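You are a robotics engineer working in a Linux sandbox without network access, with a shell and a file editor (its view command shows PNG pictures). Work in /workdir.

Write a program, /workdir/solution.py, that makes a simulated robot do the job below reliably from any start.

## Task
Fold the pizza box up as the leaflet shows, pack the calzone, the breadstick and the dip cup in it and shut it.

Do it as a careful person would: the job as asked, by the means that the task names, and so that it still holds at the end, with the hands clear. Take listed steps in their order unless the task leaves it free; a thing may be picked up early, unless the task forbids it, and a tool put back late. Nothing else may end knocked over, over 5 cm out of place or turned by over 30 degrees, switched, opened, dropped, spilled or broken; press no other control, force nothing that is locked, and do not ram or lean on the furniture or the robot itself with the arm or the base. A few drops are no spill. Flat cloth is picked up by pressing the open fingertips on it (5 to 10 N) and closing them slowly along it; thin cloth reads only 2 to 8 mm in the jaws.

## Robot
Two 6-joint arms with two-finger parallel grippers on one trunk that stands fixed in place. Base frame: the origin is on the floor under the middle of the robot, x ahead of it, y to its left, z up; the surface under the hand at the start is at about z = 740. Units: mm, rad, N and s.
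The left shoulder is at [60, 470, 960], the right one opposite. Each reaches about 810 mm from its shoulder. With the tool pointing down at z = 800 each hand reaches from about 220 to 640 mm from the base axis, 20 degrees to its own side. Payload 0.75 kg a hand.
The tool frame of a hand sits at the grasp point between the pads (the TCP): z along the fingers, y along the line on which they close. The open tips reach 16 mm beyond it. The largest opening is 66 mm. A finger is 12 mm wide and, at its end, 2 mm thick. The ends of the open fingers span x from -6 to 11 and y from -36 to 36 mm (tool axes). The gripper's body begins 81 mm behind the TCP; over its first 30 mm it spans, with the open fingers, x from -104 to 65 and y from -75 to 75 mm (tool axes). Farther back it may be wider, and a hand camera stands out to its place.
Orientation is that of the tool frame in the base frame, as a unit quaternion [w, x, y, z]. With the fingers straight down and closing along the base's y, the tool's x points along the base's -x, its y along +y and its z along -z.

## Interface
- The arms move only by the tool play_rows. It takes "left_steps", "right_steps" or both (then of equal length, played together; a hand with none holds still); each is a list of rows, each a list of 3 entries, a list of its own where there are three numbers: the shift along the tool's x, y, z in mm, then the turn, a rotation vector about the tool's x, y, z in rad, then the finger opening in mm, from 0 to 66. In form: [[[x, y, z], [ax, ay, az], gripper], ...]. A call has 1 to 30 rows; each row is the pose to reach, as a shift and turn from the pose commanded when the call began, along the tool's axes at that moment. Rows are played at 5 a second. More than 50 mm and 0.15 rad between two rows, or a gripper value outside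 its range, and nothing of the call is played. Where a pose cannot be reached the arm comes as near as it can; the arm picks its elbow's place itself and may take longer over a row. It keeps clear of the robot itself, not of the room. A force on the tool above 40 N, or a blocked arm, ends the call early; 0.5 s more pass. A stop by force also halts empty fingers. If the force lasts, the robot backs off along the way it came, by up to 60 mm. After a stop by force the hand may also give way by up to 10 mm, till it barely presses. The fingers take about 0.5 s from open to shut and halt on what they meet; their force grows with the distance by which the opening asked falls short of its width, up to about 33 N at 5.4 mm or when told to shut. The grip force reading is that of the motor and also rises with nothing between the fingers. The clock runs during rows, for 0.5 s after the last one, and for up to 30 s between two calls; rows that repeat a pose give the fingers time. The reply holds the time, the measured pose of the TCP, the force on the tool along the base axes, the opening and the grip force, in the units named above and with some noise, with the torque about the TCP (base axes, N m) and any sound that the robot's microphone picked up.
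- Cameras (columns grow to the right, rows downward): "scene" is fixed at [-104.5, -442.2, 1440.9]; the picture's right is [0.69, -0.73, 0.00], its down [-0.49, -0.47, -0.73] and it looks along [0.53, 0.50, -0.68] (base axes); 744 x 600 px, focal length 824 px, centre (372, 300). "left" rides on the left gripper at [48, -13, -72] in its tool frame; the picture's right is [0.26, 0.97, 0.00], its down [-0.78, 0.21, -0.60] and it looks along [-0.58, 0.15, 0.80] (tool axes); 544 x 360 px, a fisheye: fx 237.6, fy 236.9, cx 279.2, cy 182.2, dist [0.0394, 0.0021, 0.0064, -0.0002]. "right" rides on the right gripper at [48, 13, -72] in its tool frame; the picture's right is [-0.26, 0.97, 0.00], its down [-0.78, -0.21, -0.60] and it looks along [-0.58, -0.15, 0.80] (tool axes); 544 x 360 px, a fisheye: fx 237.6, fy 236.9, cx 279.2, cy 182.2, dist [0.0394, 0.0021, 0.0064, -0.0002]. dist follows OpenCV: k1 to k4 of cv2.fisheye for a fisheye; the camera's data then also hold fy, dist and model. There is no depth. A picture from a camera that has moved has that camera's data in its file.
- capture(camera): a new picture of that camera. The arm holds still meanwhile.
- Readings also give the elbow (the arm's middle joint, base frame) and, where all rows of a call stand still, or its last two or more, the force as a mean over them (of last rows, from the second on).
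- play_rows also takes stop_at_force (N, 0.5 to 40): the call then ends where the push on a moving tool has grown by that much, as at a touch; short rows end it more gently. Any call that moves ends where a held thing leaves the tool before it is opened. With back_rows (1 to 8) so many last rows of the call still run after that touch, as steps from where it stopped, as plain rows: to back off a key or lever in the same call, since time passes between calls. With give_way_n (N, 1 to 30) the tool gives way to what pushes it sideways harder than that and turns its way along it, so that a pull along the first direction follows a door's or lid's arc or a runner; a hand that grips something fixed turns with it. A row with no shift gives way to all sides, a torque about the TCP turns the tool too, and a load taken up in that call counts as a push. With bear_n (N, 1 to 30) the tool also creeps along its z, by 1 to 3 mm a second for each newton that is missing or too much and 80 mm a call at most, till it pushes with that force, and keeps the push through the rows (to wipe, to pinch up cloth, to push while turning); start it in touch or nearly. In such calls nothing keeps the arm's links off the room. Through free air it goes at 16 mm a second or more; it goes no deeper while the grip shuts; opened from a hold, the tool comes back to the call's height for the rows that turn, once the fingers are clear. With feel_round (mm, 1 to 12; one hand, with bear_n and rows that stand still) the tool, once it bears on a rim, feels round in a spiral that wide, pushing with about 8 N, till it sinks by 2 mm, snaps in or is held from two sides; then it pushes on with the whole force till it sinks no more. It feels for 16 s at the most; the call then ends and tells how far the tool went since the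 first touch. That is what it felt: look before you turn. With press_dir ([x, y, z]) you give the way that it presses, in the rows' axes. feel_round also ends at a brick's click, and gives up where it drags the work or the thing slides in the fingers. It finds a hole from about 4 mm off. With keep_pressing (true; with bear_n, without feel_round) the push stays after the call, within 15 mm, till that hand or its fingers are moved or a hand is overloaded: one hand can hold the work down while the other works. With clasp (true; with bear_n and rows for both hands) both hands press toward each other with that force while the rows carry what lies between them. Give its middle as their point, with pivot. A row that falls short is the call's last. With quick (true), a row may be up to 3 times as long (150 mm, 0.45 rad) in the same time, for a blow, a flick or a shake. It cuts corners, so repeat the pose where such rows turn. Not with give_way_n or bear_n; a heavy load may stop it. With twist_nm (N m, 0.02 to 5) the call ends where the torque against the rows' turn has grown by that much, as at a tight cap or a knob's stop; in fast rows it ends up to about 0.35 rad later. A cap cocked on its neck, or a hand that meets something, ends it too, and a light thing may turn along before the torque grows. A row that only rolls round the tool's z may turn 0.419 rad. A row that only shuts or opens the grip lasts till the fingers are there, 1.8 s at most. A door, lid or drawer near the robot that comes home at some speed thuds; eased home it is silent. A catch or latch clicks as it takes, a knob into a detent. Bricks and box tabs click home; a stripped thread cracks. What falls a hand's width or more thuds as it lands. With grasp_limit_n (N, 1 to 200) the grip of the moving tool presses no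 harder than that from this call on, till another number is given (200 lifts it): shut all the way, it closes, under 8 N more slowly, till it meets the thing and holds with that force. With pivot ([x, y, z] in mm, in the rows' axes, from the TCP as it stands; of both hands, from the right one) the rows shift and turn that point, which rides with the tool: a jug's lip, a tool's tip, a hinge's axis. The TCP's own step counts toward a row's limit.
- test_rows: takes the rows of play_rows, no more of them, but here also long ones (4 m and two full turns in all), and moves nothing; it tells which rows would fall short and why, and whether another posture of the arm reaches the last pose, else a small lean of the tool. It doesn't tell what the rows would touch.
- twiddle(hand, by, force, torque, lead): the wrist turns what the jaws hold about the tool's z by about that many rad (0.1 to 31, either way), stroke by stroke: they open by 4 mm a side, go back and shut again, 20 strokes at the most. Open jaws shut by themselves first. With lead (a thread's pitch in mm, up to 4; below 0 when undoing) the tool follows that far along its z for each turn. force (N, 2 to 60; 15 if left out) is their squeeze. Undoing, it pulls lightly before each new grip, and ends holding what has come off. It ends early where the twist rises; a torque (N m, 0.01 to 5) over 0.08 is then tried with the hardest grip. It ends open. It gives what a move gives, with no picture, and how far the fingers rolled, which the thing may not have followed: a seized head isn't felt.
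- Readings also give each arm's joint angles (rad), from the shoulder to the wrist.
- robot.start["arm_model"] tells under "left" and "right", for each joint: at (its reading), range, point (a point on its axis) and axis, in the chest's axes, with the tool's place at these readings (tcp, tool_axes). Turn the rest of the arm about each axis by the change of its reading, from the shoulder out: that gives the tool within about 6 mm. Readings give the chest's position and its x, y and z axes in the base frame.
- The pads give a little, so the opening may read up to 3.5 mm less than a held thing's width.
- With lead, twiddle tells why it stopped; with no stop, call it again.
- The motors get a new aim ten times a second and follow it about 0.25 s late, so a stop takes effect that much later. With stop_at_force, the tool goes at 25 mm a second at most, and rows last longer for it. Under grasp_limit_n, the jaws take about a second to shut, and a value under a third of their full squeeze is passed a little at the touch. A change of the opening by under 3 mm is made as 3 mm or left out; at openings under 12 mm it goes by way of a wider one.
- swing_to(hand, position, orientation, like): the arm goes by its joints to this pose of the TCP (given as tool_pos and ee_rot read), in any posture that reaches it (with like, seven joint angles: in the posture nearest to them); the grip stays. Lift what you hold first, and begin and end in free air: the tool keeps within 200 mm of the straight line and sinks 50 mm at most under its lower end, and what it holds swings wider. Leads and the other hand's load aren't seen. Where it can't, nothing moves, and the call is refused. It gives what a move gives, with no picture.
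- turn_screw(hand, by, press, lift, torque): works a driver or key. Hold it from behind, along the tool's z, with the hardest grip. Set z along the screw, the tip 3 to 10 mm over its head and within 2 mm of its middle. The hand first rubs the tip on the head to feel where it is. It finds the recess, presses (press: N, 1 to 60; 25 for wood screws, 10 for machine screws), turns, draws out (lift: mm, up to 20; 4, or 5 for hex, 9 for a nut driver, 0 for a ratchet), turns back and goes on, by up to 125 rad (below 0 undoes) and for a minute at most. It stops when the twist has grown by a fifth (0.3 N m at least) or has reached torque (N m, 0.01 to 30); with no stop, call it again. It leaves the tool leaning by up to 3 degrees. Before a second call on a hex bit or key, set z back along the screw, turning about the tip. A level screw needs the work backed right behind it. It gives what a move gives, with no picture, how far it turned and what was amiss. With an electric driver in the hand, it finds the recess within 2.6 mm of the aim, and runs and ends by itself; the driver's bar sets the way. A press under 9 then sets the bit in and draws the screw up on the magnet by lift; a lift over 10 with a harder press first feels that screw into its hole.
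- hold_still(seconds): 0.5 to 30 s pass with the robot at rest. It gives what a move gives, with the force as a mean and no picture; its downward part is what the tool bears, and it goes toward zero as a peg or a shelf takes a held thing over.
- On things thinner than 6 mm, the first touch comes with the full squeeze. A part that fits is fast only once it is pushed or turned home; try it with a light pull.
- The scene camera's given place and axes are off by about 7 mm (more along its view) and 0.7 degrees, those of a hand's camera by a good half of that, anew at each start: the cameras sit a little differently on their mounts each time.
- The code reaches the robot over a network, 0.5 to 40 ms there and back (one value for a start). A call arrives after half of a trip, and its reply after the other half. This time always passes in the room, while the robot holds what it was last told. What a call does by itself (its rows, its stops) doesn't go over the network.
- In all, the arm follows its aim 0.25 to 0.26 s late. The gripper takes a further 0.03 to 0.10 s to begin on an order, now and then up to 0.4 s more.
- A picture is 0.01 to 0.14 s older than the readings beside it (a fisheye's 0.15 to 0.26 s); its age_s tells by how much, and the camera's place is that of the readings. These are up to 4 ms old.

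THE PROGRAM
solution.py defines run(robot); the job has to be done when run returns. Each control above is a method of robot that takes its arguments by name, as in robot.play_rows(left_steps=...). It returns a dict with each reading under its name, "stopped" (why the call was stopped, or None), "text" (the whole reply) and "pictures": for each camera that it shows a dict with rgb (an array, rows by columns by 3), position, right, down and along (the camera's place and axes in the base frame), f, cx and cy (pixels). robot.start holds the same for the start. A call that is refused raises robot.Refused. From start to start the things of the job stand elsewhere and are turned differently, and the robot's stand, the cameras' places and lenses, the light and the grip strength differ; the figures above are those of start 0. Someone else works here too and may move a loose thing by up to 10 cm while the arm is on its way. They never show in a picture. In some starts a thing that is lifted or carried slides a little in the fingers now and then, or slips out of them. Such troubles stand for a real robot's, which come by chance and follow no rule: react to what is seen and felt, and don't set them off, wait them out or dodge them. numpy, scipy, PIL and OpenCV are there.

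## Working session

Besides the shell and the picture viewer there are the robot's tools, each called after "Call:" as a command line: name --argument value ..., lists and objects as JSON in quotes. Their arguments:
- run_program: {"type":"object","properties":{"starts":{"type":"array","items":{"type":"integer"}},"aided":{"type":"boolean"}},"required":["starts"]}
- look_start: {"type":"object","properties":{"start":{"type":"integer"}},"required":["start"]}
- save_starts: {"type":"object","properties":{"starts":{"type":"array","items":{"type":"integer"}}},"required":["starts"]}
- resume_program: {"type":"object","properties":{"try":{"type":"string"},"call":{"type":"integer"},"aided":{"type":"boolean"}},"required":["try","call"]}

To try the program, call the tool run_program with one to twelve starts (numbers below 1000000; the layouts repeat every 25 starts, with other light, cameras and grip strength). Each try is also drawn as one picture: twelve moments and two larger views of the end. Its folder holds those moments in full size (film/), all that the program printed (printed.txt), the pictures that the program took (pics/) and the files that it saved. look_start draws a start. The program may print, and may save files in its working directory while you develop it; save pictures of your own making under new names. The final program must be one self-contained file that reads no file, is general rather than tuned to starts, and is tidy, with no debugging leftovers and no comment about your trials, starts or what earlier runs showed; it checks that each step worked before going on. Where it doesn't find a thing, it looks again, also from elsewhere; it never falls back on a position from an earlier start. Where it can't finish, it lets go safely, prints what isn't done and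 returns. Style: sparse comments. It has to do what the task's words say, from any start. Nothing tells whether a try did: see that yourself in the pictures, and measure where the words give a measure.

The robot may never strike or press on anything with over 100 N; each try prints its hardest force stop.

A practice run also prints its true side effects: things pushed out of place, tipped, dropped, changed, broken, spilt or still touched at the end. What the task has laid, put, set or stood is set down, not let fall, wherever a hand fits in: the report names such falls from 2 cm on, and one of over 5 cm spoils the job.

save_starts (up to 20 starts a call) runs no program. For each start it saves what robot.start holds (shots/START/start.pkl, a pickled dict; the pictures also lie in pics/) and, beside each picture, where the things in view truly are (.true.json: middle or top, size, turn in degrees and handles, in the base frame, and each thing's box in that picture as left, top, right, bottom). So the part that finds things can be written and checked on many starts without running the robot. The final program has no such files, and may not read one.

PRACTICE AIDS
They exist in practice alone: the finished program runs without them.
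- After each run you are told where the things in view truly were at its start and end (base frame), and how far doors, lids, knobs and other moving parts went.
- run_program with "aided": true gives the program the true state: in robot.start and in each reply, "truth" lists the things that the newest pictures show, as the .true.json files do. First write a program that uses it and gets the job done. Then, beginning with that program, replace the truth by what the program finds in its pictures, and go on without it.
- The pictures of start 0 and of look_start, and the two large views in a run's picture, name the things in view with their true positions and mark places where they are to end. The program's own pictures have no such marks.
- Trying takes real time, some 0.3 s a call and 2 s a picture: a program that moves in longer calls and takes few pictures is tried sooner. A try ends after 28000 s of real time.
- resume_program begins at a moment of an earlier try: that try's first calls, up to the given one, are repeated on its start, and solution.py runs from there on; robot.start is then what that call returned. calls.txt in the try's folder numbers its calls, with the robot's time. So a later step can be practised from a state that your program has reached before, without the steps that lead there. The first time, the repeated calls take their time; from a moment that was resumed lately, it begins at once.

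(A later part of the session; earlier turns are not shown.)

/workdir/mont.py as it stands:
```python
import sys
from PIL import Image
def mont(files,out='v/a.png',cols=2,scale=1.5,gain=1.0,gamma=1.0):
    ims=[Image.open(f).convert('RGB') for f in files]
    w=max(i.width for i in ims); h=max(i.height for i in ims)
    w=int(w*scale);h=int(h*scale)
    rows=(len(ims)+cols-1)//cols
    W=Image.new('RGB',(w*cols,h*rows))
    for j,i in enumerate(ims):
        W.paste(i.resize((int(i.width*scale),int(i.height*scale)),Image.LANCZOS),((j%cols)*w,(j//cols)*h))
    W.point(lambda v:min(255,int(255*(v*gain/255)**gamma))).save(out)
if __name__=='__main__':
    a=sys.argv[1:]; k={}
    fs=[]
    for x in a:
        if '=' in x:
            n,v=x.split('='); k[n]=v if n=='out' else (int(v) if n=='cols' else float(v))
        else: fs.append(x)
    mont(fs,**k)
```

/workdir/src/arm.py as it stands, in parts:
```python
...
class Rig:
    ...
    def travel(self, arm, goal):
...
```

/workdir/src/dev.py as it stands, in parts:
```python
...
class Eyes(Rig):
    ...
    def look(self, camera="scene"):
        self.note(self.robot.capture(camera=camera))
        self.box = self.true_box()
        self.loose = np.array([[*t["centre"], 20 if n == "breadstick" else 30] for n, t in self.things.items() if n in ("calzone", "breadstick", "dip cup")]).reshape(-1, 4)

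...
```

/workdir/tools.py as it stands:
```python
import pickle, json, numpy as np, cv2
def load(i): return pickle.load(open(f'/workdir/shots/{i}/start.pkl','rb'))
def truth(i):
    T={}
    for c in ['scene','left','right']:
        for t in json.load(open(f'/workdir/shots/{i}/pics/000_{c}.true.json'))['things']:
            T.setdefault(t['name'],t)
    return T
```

View /workdir/v/a.png

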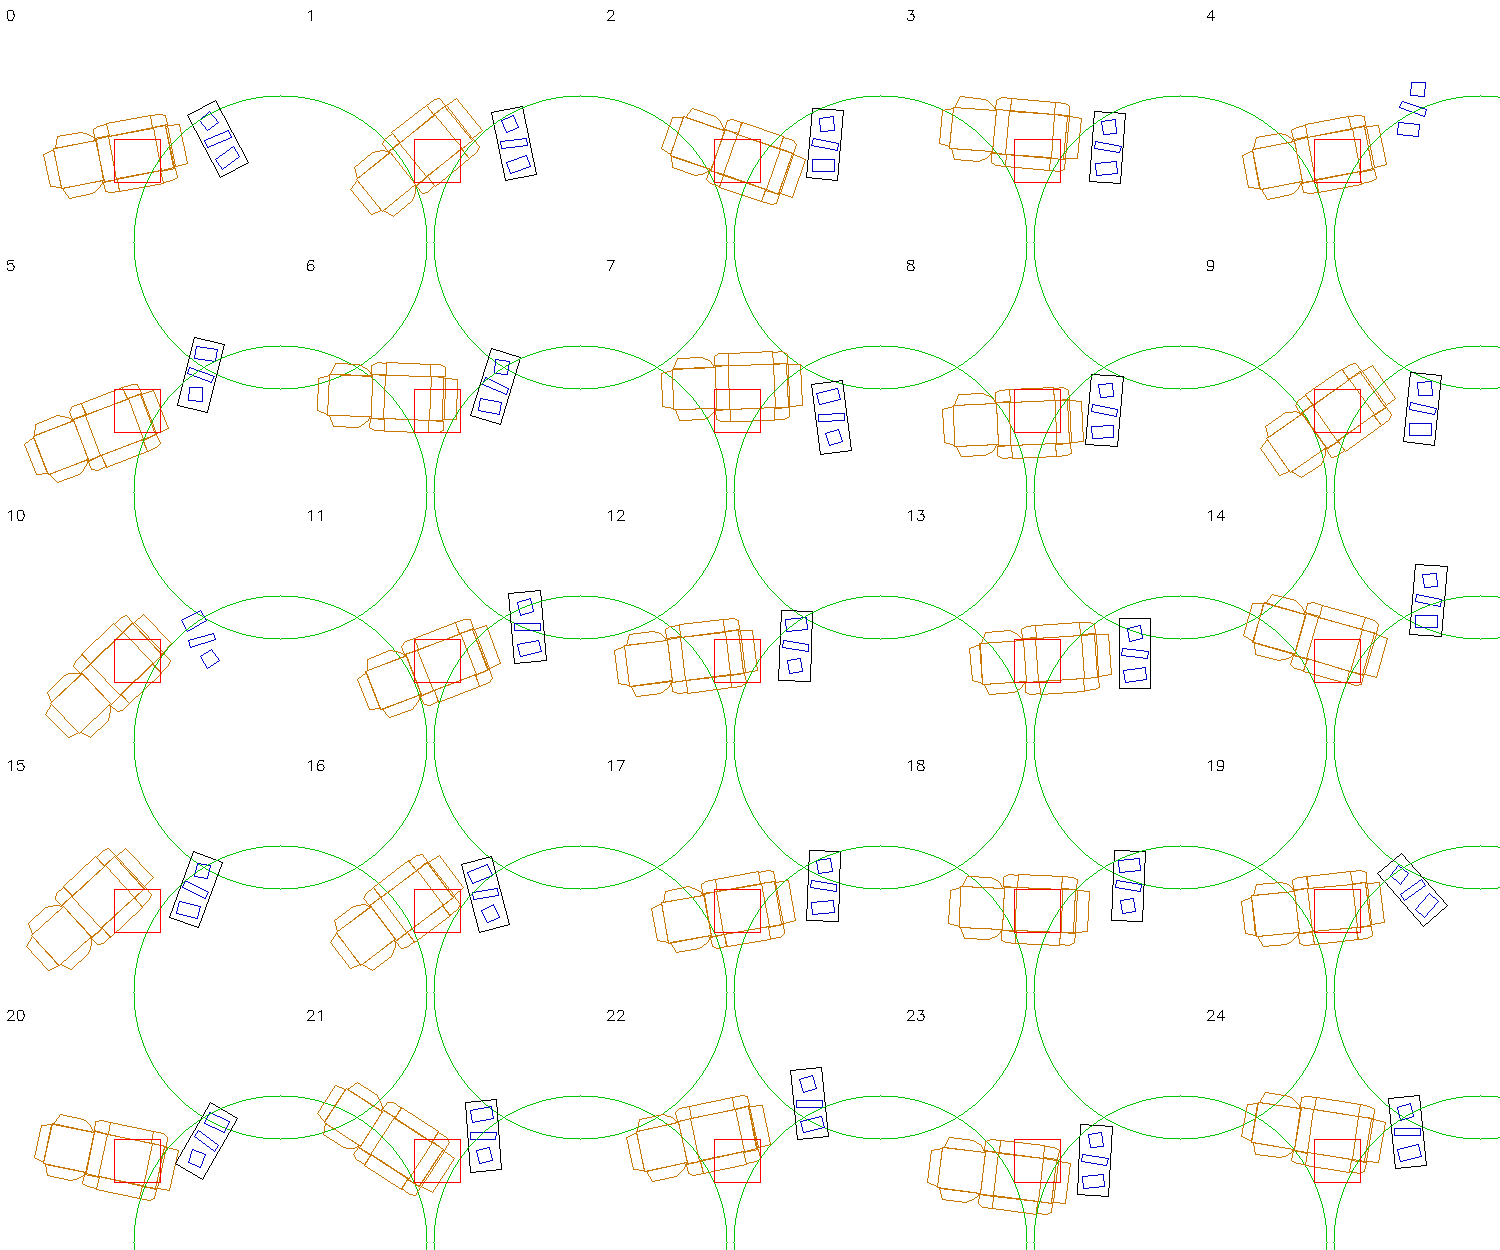

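```bash
cd /workdir
python3 mont.py $(for i in $(seq 0 24); do echo shots/$i/pics/000_scene.png; done) cols=5 scale=0.45; python3 - <<'E'
from tools import *
for i in range(0,25):
    s=load(i); p=s['pictures']['scene']; T=truth(i)
    print(i,np.round(p['position']).astype(int),np.round(p['along'],2),round(p['f']),p['rgb'].shape[:2],'z',T['pizza box']['centre'][2],'leaf',T.get('leaflet',{}).get('centre'),np.round(s['chest position']), [ (k,np.round(v['centre'][:2])) for k,v in T.items() if 'pizza' not in k and k not in('calzone','breadstick','dip cup','serving board','leaflet')])
print(s['pictures']['left'].keys(), s.keys())
E
cat t2.py
```

```text
0 [-104 -442 1441] [ 0.53  0.5  -0.68] 824 (600, 744) z 741.0 leaf None [  0.  -0. 960.] []
1 [   8  785 1360] [ 0.38 -0.71 -0.59] 770 (600, 744) z 741.0 leaf None [ -0.  -0. 960.] []
2 [ 297  739 1420] [ 0.14 -0.74 -0.65] 597 (600, 744) z 741.0 leaf None [ -0.  -0. 960.] []
3 [ 226 -981 1522] [ 0.12  0.84 -0.54] 824 (600, 744) z 741.0 leaf None [ -0.  -0. 960.] []
4 [  21  695 1491] [ 0.42 -0.59 -0.69] 563 (600, 744) z 741.0 leaf None [  0.   0. 960.] []
5 [ 208 -540 1524] [ 0.21  0.66 -0.72] 696 (600, 744) z 741.0 leaf None [  0.  -0. 960.] []
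6 [  42  817 1484] [ 0.4  -0.57 -0.72] 794 (600, 744) z 741.0 leaf None [ -0.  -0. 960.] []
7 [-144  601 1434] [ 0.52 -0.61 -0.6 ] 593 (600, 744) z 742.0 leaf None [ -0.  -0. 960.] []
8 [ 104 -344 1642] [ 0.23  0.45 -0.86] 600 (600, 744) z 741.0 leaf None [  0.  -0. 960.] []
9 [  89 -654 1909] [ 0.22  0.52 -0.82] 824 (600, 744) z 741.0 leaf None [  0.  -0. 960.] []
10 [ 224 -688 1358] [ 0.17  0.81 -0.57] 824 (600, 744) z 741.0 leaf None [  0.  -0. 960.] []
11 [ 350  811 1429] [ 0.08 -0.76 -0.64] 605 (600, 744) z 741.0 leaf None [ -0.   0. 960.] []
12 [  29  872 1388] [ 0.39 -0.64 -0.66] 724 (600, 744) z 741.0 leaf None [ -0.  -0. 960.] []
13 [-317  564 1784] [ 0.53 -0.45 -0.72] 824 (600, 744) z 741.0 leaf None [ -0.  -0. 960.] []
14 [ 154  674 1556] [ 0.38 -0.58 -0.72] 584 (600, 744) z 741.0 leaf None [ -0.   0. 960.] []
15 [   9  727 1554] [ 0.38 -0.57 -0.73] 605 (600, 744) z 741.0 leaf None [  0.  -0. 960.] []
16 [ 215  743 1602] [ 0.18 -0.59 -0.79] 640 (600, 744) z 741.0 leaf None [  0.  -0. 960.] []
17 [   4 -281 1620] [ 0.43  0.34 -0.84] 744 (600, 744) z 741.0 leaf None [ -0.   0. 960.] []
18 [ 150  752 1399] [ 0.33 -0.7  -0.64] 574 (600, 744) z 741.0 leaf None [ -0.  -0. 960.] []
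19 [  15 1114 1499] [ 0.35 -0.76 -0.54] 824 (600, 744) z 741.0 leaf None [  0.  -0. 960.] []
20 [ -43 1346 1919] [ 0.28 -0.72 -0.63] 824 (600, 744) z 741.0 leaf None [  0.  -0. 960.] []
21 [  33 -329 1461] [ 0.44  0.58 -0.69] 801 (600, 744) z 741.0 leaf None [  0.   0. 960.] []
22 [ 183  846 1407] [ 0.31 -0.7  -0.64] 560 (600, 744) z 741.0 leaf None [ -0.   0. 960.] []
23 [ 118 -538 1951] [ 0.17  0.52 -0.84] 824 (600, 744) z 741.0 leaf None [  0.  -0. 960.] []
24 [ 131  798 1369] [ 0.41 -0.71 -0.58] 675 (600, 744) z 741.0 leaf None [ -0.  -0. 960.] []
dict_keys(['position', 'right', 'down', 'along', 'f', 'cx', 'cy', 'fy', 'dist', 'model', 'age_s', 'rgb']) dict_keys(['stopped', 'text', 't', 'left_tool_pos', 'left_ee_rot', 'left_wrist_force', 'left_torque', 'left_width', 'left_gripper_force', 'left_joint angles', 'left_elbow', 'right_tool_pos', 'right_ee_rot', 'right_wrist_force', 'right_torque', 'right_width', 'right_gripper_force', 'right_joint angles', 'right_elbow', 'chest position', 'chest axes', 'pictures', 'arm_model'])
exec(open('src/kin.py').read())
import pickle,glob
from rect import project
np.set_printoptions(suppress=True,precision=2,linewidth=200)
# half outline, anticlockwise for x>0 going from front to back
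HALF=np.array([(0,-198.7),(31,-198.7),(32,-201.8),(64,-201.8),(65,-198.7),(80.8,-198.7),(83.8,-149.4),(83.8,-142.6),(86.5,-142.6),(88.5,-148),(125.7,-148),(135.7,-128.2),(135.7,-88.2),(137.6,-88.2),(137.6,88.2),(135.7,88.2),(135.7,126.8),(125.7,146.5),(88.5,146.5),(82,147),(94.6,152.6),(105.9,163.4),(115.7,178.2),(124.9,196.6),(124.9,292.3),(82,309.4),(82,316.2),(77.2,316.2),(65.3,358.2),(0,358.2)],float)
SKIP={1,3,6,7,8,12,14,18,25,26}
def samples(H,step=5):
    P=[];N=[];I=[]
    for sx in (1,-1):
        for i in range(len(H)-1):
            if i in SKIP: continue
            a,b=H[i],H[i+1]; L=np.linalg.norm(b-a); n=max(1,int(L/step))
            t=(b-a)/L
            for s in (np.arange(n)+.5)/n:
                p=a+(b-a)*s
                P.append([p[0]*sx,p[1],3]); N.append([t[1]*sx,-t[0],0]); I.append((i,s))
    return np.array(P),np.array(N),np.array(I)
def moved(p,x):
    R=turn(x[3:6]); q=dict(p); q['position']=p['position']+x[:3]
    for k in('right','down','along'): q[k]=R@p[k]
    return q
def features(rgb):
    f=cv2.GaussianBlur(rgb.astype(np.float32),(0,0),0.7)
    ch=(f[...,0]*.6+f[...,1]*.4-f[...,2])/(f[...,0]*.6+f[...,1]*.4+f[...,2]+20)
    return np.dstack([ch,f[...,0],f[...,2]])
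def measure(p,F,Pw,Nw,r):
    uv=project(p,Pw); T=np.cross(Z,Nw); t=project(p,Pw+T*.5)-uv; t/=np.linalg.norm(t,axis=1)[:,None]
    n=np.stack([t[:,1],-t[:,0]],1); n*=np.sign(np.sum(n*(project(p,Pw+Nw*.5)-uv),1))[:,None]
    s=np.arange(-r-3,r+3.01,.5)
    prof=0
    for k in (-1.5,0,1.5):
        g=(uv[:,None]+n[:,None]*s[None,:,None]+k*t[:,None]).astype(np.float32)
        prof=prof+cv2.remap(F,g[...,0],g[...,1],cv2.INTER_LINEAR,borderValue=(0,0,0))/3
    ins,out=prof[:,:-12],prof[:,12:]
    g=prof[:,4:-8,0]-prof[:,8:-4,0]
    ok=(ins[...,1]>55)&(out[...,2]>40)&(ins[...,0]>0.15)&(ins[...,0]-out[...,0]>0.08)
    sc=g*ok*np.exp(-.5*(s[6:-6]/r)**2)
    k=np.clip(sc.argmax(1),1,sc.shape[1]-2); i=np.arange(len(k))
    a,b,c=g[i,k-1],g[i,k],g[i,k+1]
    d=s[6:-6][k]+.5*np.clip(.5*(a-c)/np.minimum(a-2*b+c,-1e-6),-1,1)
    good=sc[i,k]>0.03
    return uv+n*d[:,None],n,good
def fit(p,B,H=HALF):
    F=features(p['rgb']); P,N,I=samples(H); x=np.zeros(6)
    Pw=apply(B,P); Nw=N@B[:3,:3].T
    prior=np.array([8,8,8,.06,.06,.06])
    for r in (30,24,16,10,6,4,3,3):
        q=moved(p,x)
        see=np.sum((q['position']-Pw)*Nw,1)>0
        Pe=Pw-np.outer(see,Z)*3
        m,n,good=measure(q,F,Pe,Nw,r)
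        for it in range(4):
            res=lambda x: np.sum((project(moved(p,x),Pe)-m)*n,1)[good]
            e=res(x); J=np.stack([(res(x+d*prior*1e-3)-e)*1e3 for d in np.eye(6)],1)
            w=1/(1+(e/(r*.25))**2)**2/(r*.25)**2
            x=x-prior*np.linalg.solve(J.T@(J*w[:,None])+np.eye(6),J.T@(w*e)+x/prior)
    cov=np.linalg.inv(J.T@(J*w[:,None])+np.eye(6))*np.outer(prior,prior)
    return dict(x=x,e=e,m=m[good],n=n[good],I=I[good],P=P[good],N=N[good],see=see[good],cov=cov,uv=project(moved(p,x),Pe))
if __name__=='__main__':
    out=[];ims=[]
    for f in sorted(glob.glob('runs/006*/log.pkl')):
        for e in pickle.load(open(f,'rb')):
            if 'pic' not in e: continue
            r=fit(e['pic'],e['B']); r.update(f=f,log=e); out.append(r)
            if 'start0' in f: print(f[9:16],e['h'],(np.abs(r['e'])<1).sum(),len(r['e']),'%.2f'%np.median(np.abs(r['e'])),r['x'][:3],deg(r['x'][3:]),np.sqrt(np.diag(r['cov']))[:3])
            im=e['pic']['rgb'].copy()
            for u in r['uv']: cv2.circle(im,tuple((u*16).astype(int)),16,(0,0,255),-1,16,4)
            for u in r['m']: cv2.circle(im,tuple((u*16).astype(int)),12,(255,0,0),-1,16,4)
            ims.append(im)
    pickle.dump(out,open('v/fits.pkl','wb'))
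    cv2.imwrite('v/a.png',np.vstack([np.hstack(ims[k:k+9:3]) for k in (0,17,35)])[...,::-1])
```

View /workdir/v/a.png

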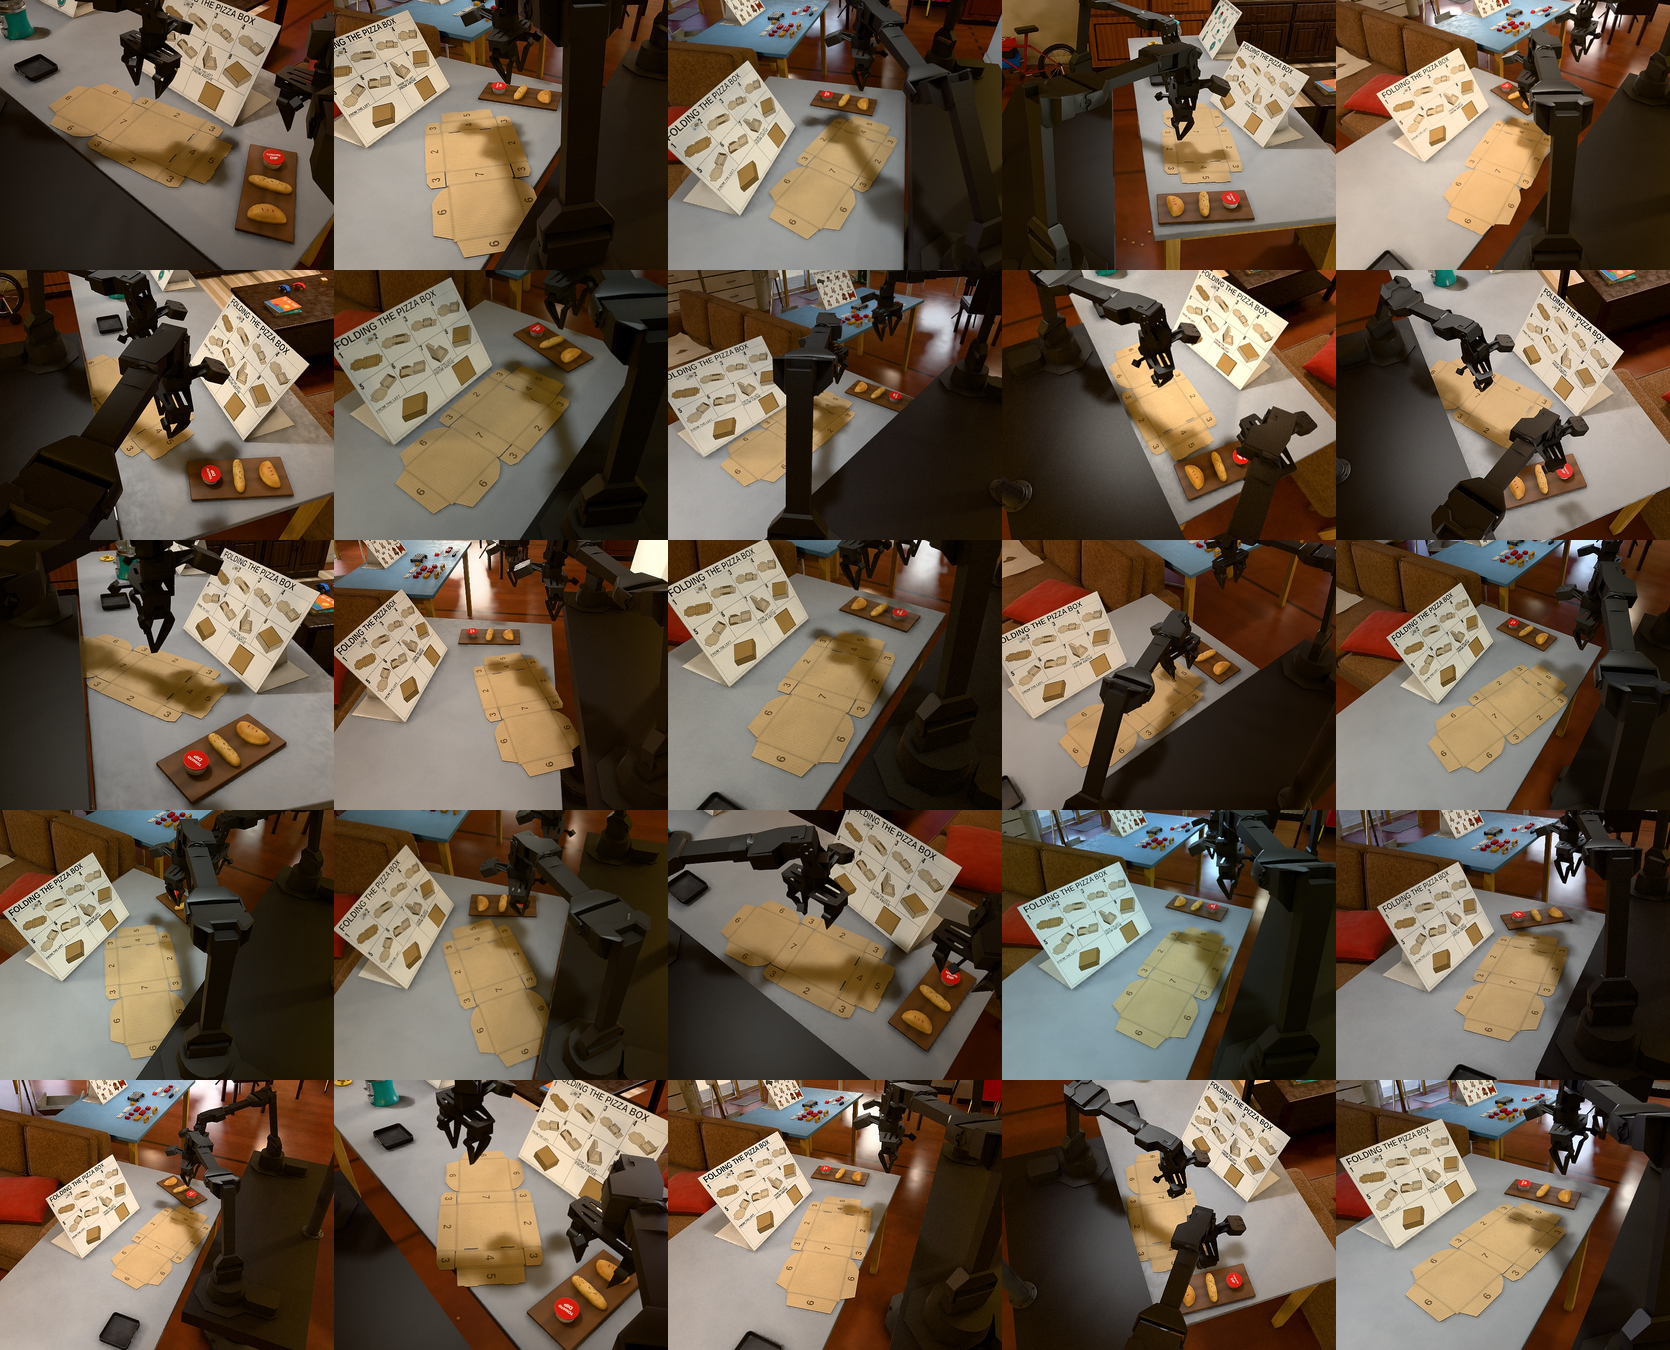

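```bash
cd /workdir && ls runs/048*/pics runs/052*/pics runs/058*/pics runs/062*/pics runs/063*/pics runs/068*/pics | grep -v json | tr '\n' ' '; python3 mont.py $(ls runs/048*/pics/*left.png | tail -3) $(ls runs/052*/pics/*left.png | tail -2) $(ls runs/058*/pics/*right.png | tail -1) $(ls runs/063*/pics/*left.png | tail -2) $(ls runs/068*/pics/*left.png | tail -1) cols=3 scale=1
```

```text
runs/048_start0/pics: 027_scene.png 053_left.png 078_left.png 090_left.png 097_left.png 104_left.png 110_left.png  runs/052_start0/pics: 155_scene.png 170_left.png 178_left.png 197_left.png  runs/058_start0/pics: 180_left.png 181_scene.png 192_left.png 199_left.png 208_right.png 219_right.png 248_right.png  runs/062_start0/pics: 259_right.png 260_scene.png 284_left.png 307_left.png 327_left.png 347_left.png 359_left.png  runs/063_start0/pics: 361_left.png 362_scene.png 380_left.png 393_left.png  runs/068_start0/pics: 396_left.png 397_scene.png 407_left.png 421_scene.png 439_scene.png 453_right.png 454_scene.png 461_scene.png 469_scene.png 471_scene.png 
```

View /workdir/v/a.png

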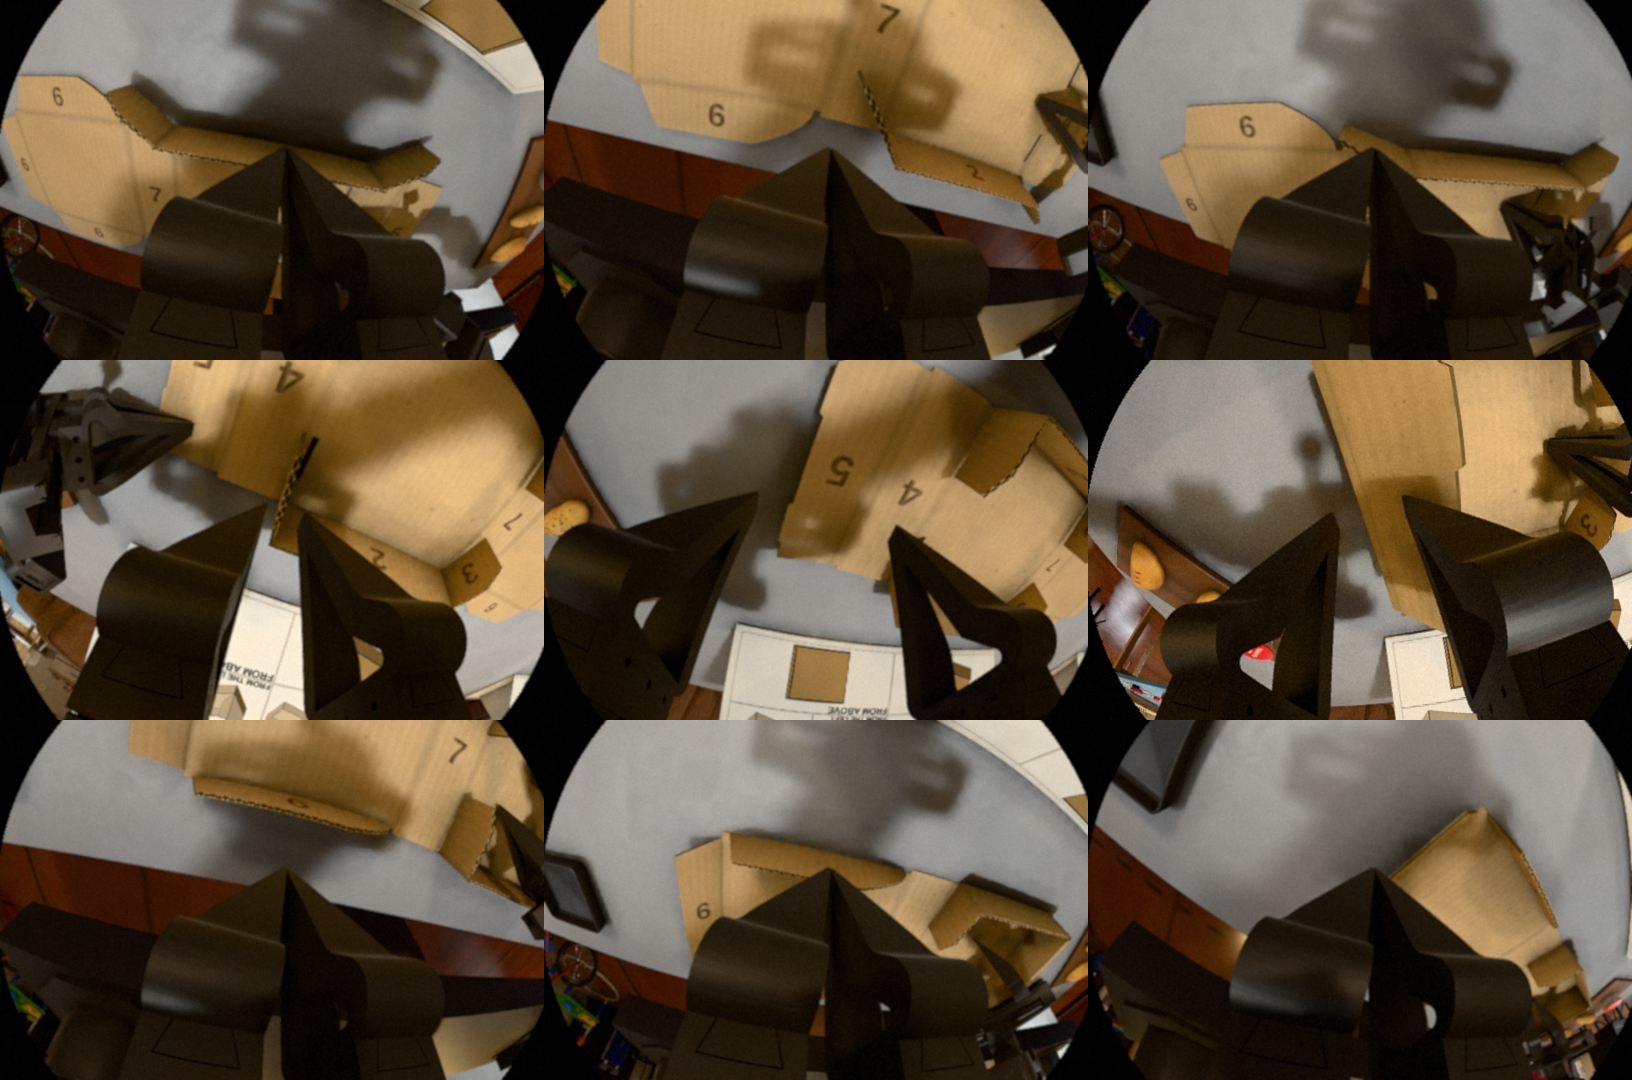

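```bash
cd /workdir && ls && ls src && wc -l src/*.py && cat mk.sh
```

```text
__pycache__
a_.py
avg.py
fake.py
last.sh
mk.sh
mont.py
pics
rect.py
runs
shots
solution.py
src
start0
t1.py
t2.py
t3.py
t4.py
tools.py
v
arm.py
box.py
box2.py
dev.py
e1.py
e10.py
e11.py
e12.py
e13.py
e14.py
e15.py
e16.py
e17.py
e18.py
e19.py
e2.py
e20.py
e21.py
e22.py
e23.py
e24.py
e25.py
e26.py
e27.py
e28.py
e29.py
e3.py
e30.py
e31.py
e32.py
e4.py
e5.py
e6.py
e7.py
e8.py
e9.py
f1.py
kin.py
kin2.py
motion0.py
motion1.py
motion2.py
ops.py
   294 src/arm.py
    88 src/box.py
   126 src/box2.py
    47 src/dev.py
    20 src/e1.py
    16 src/e10.py
     8 src/e11.py
    13 src/e12.py
    22 src/e13.py
     7 src/e14.py
    16 src/e15.py
    33 src/e16.py
     7 src/e17.py
    13 src/e18.py
    26 src/e19.py
    37 src/e2.py
     9 src/e20.py
    19 src/e21.py
     5 src/e22.py
     4 src/e23.py
     6 src/e24.py
     5 src/e25.py
    14 src/e26.py
     9 src/e27.py
     9 src/e28.py
     8 src/e29.py
    25 src/e3.py
     8 src/e30.py
    11 src/e31.py
     8 src/e32.py
    19 src/e4.py
    24 src/e5.py
    27 src/e6.py
    51 src/e7.py
    19 src/e8.py
     5 src/e9.py
   195 src/f1.py
   117 src/kin.py
   112 src/kin2.py
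    76 src/motion0.py
   139 src/motion1.py
   187 src/motion2.py
   485 src/ops.py
  2369 total
#!/bin/bash
cd /workdir; for f in "$@"; do cat src/$f.py; echo; echo; done > solution.py; python3 -m py_compile solution.py
```

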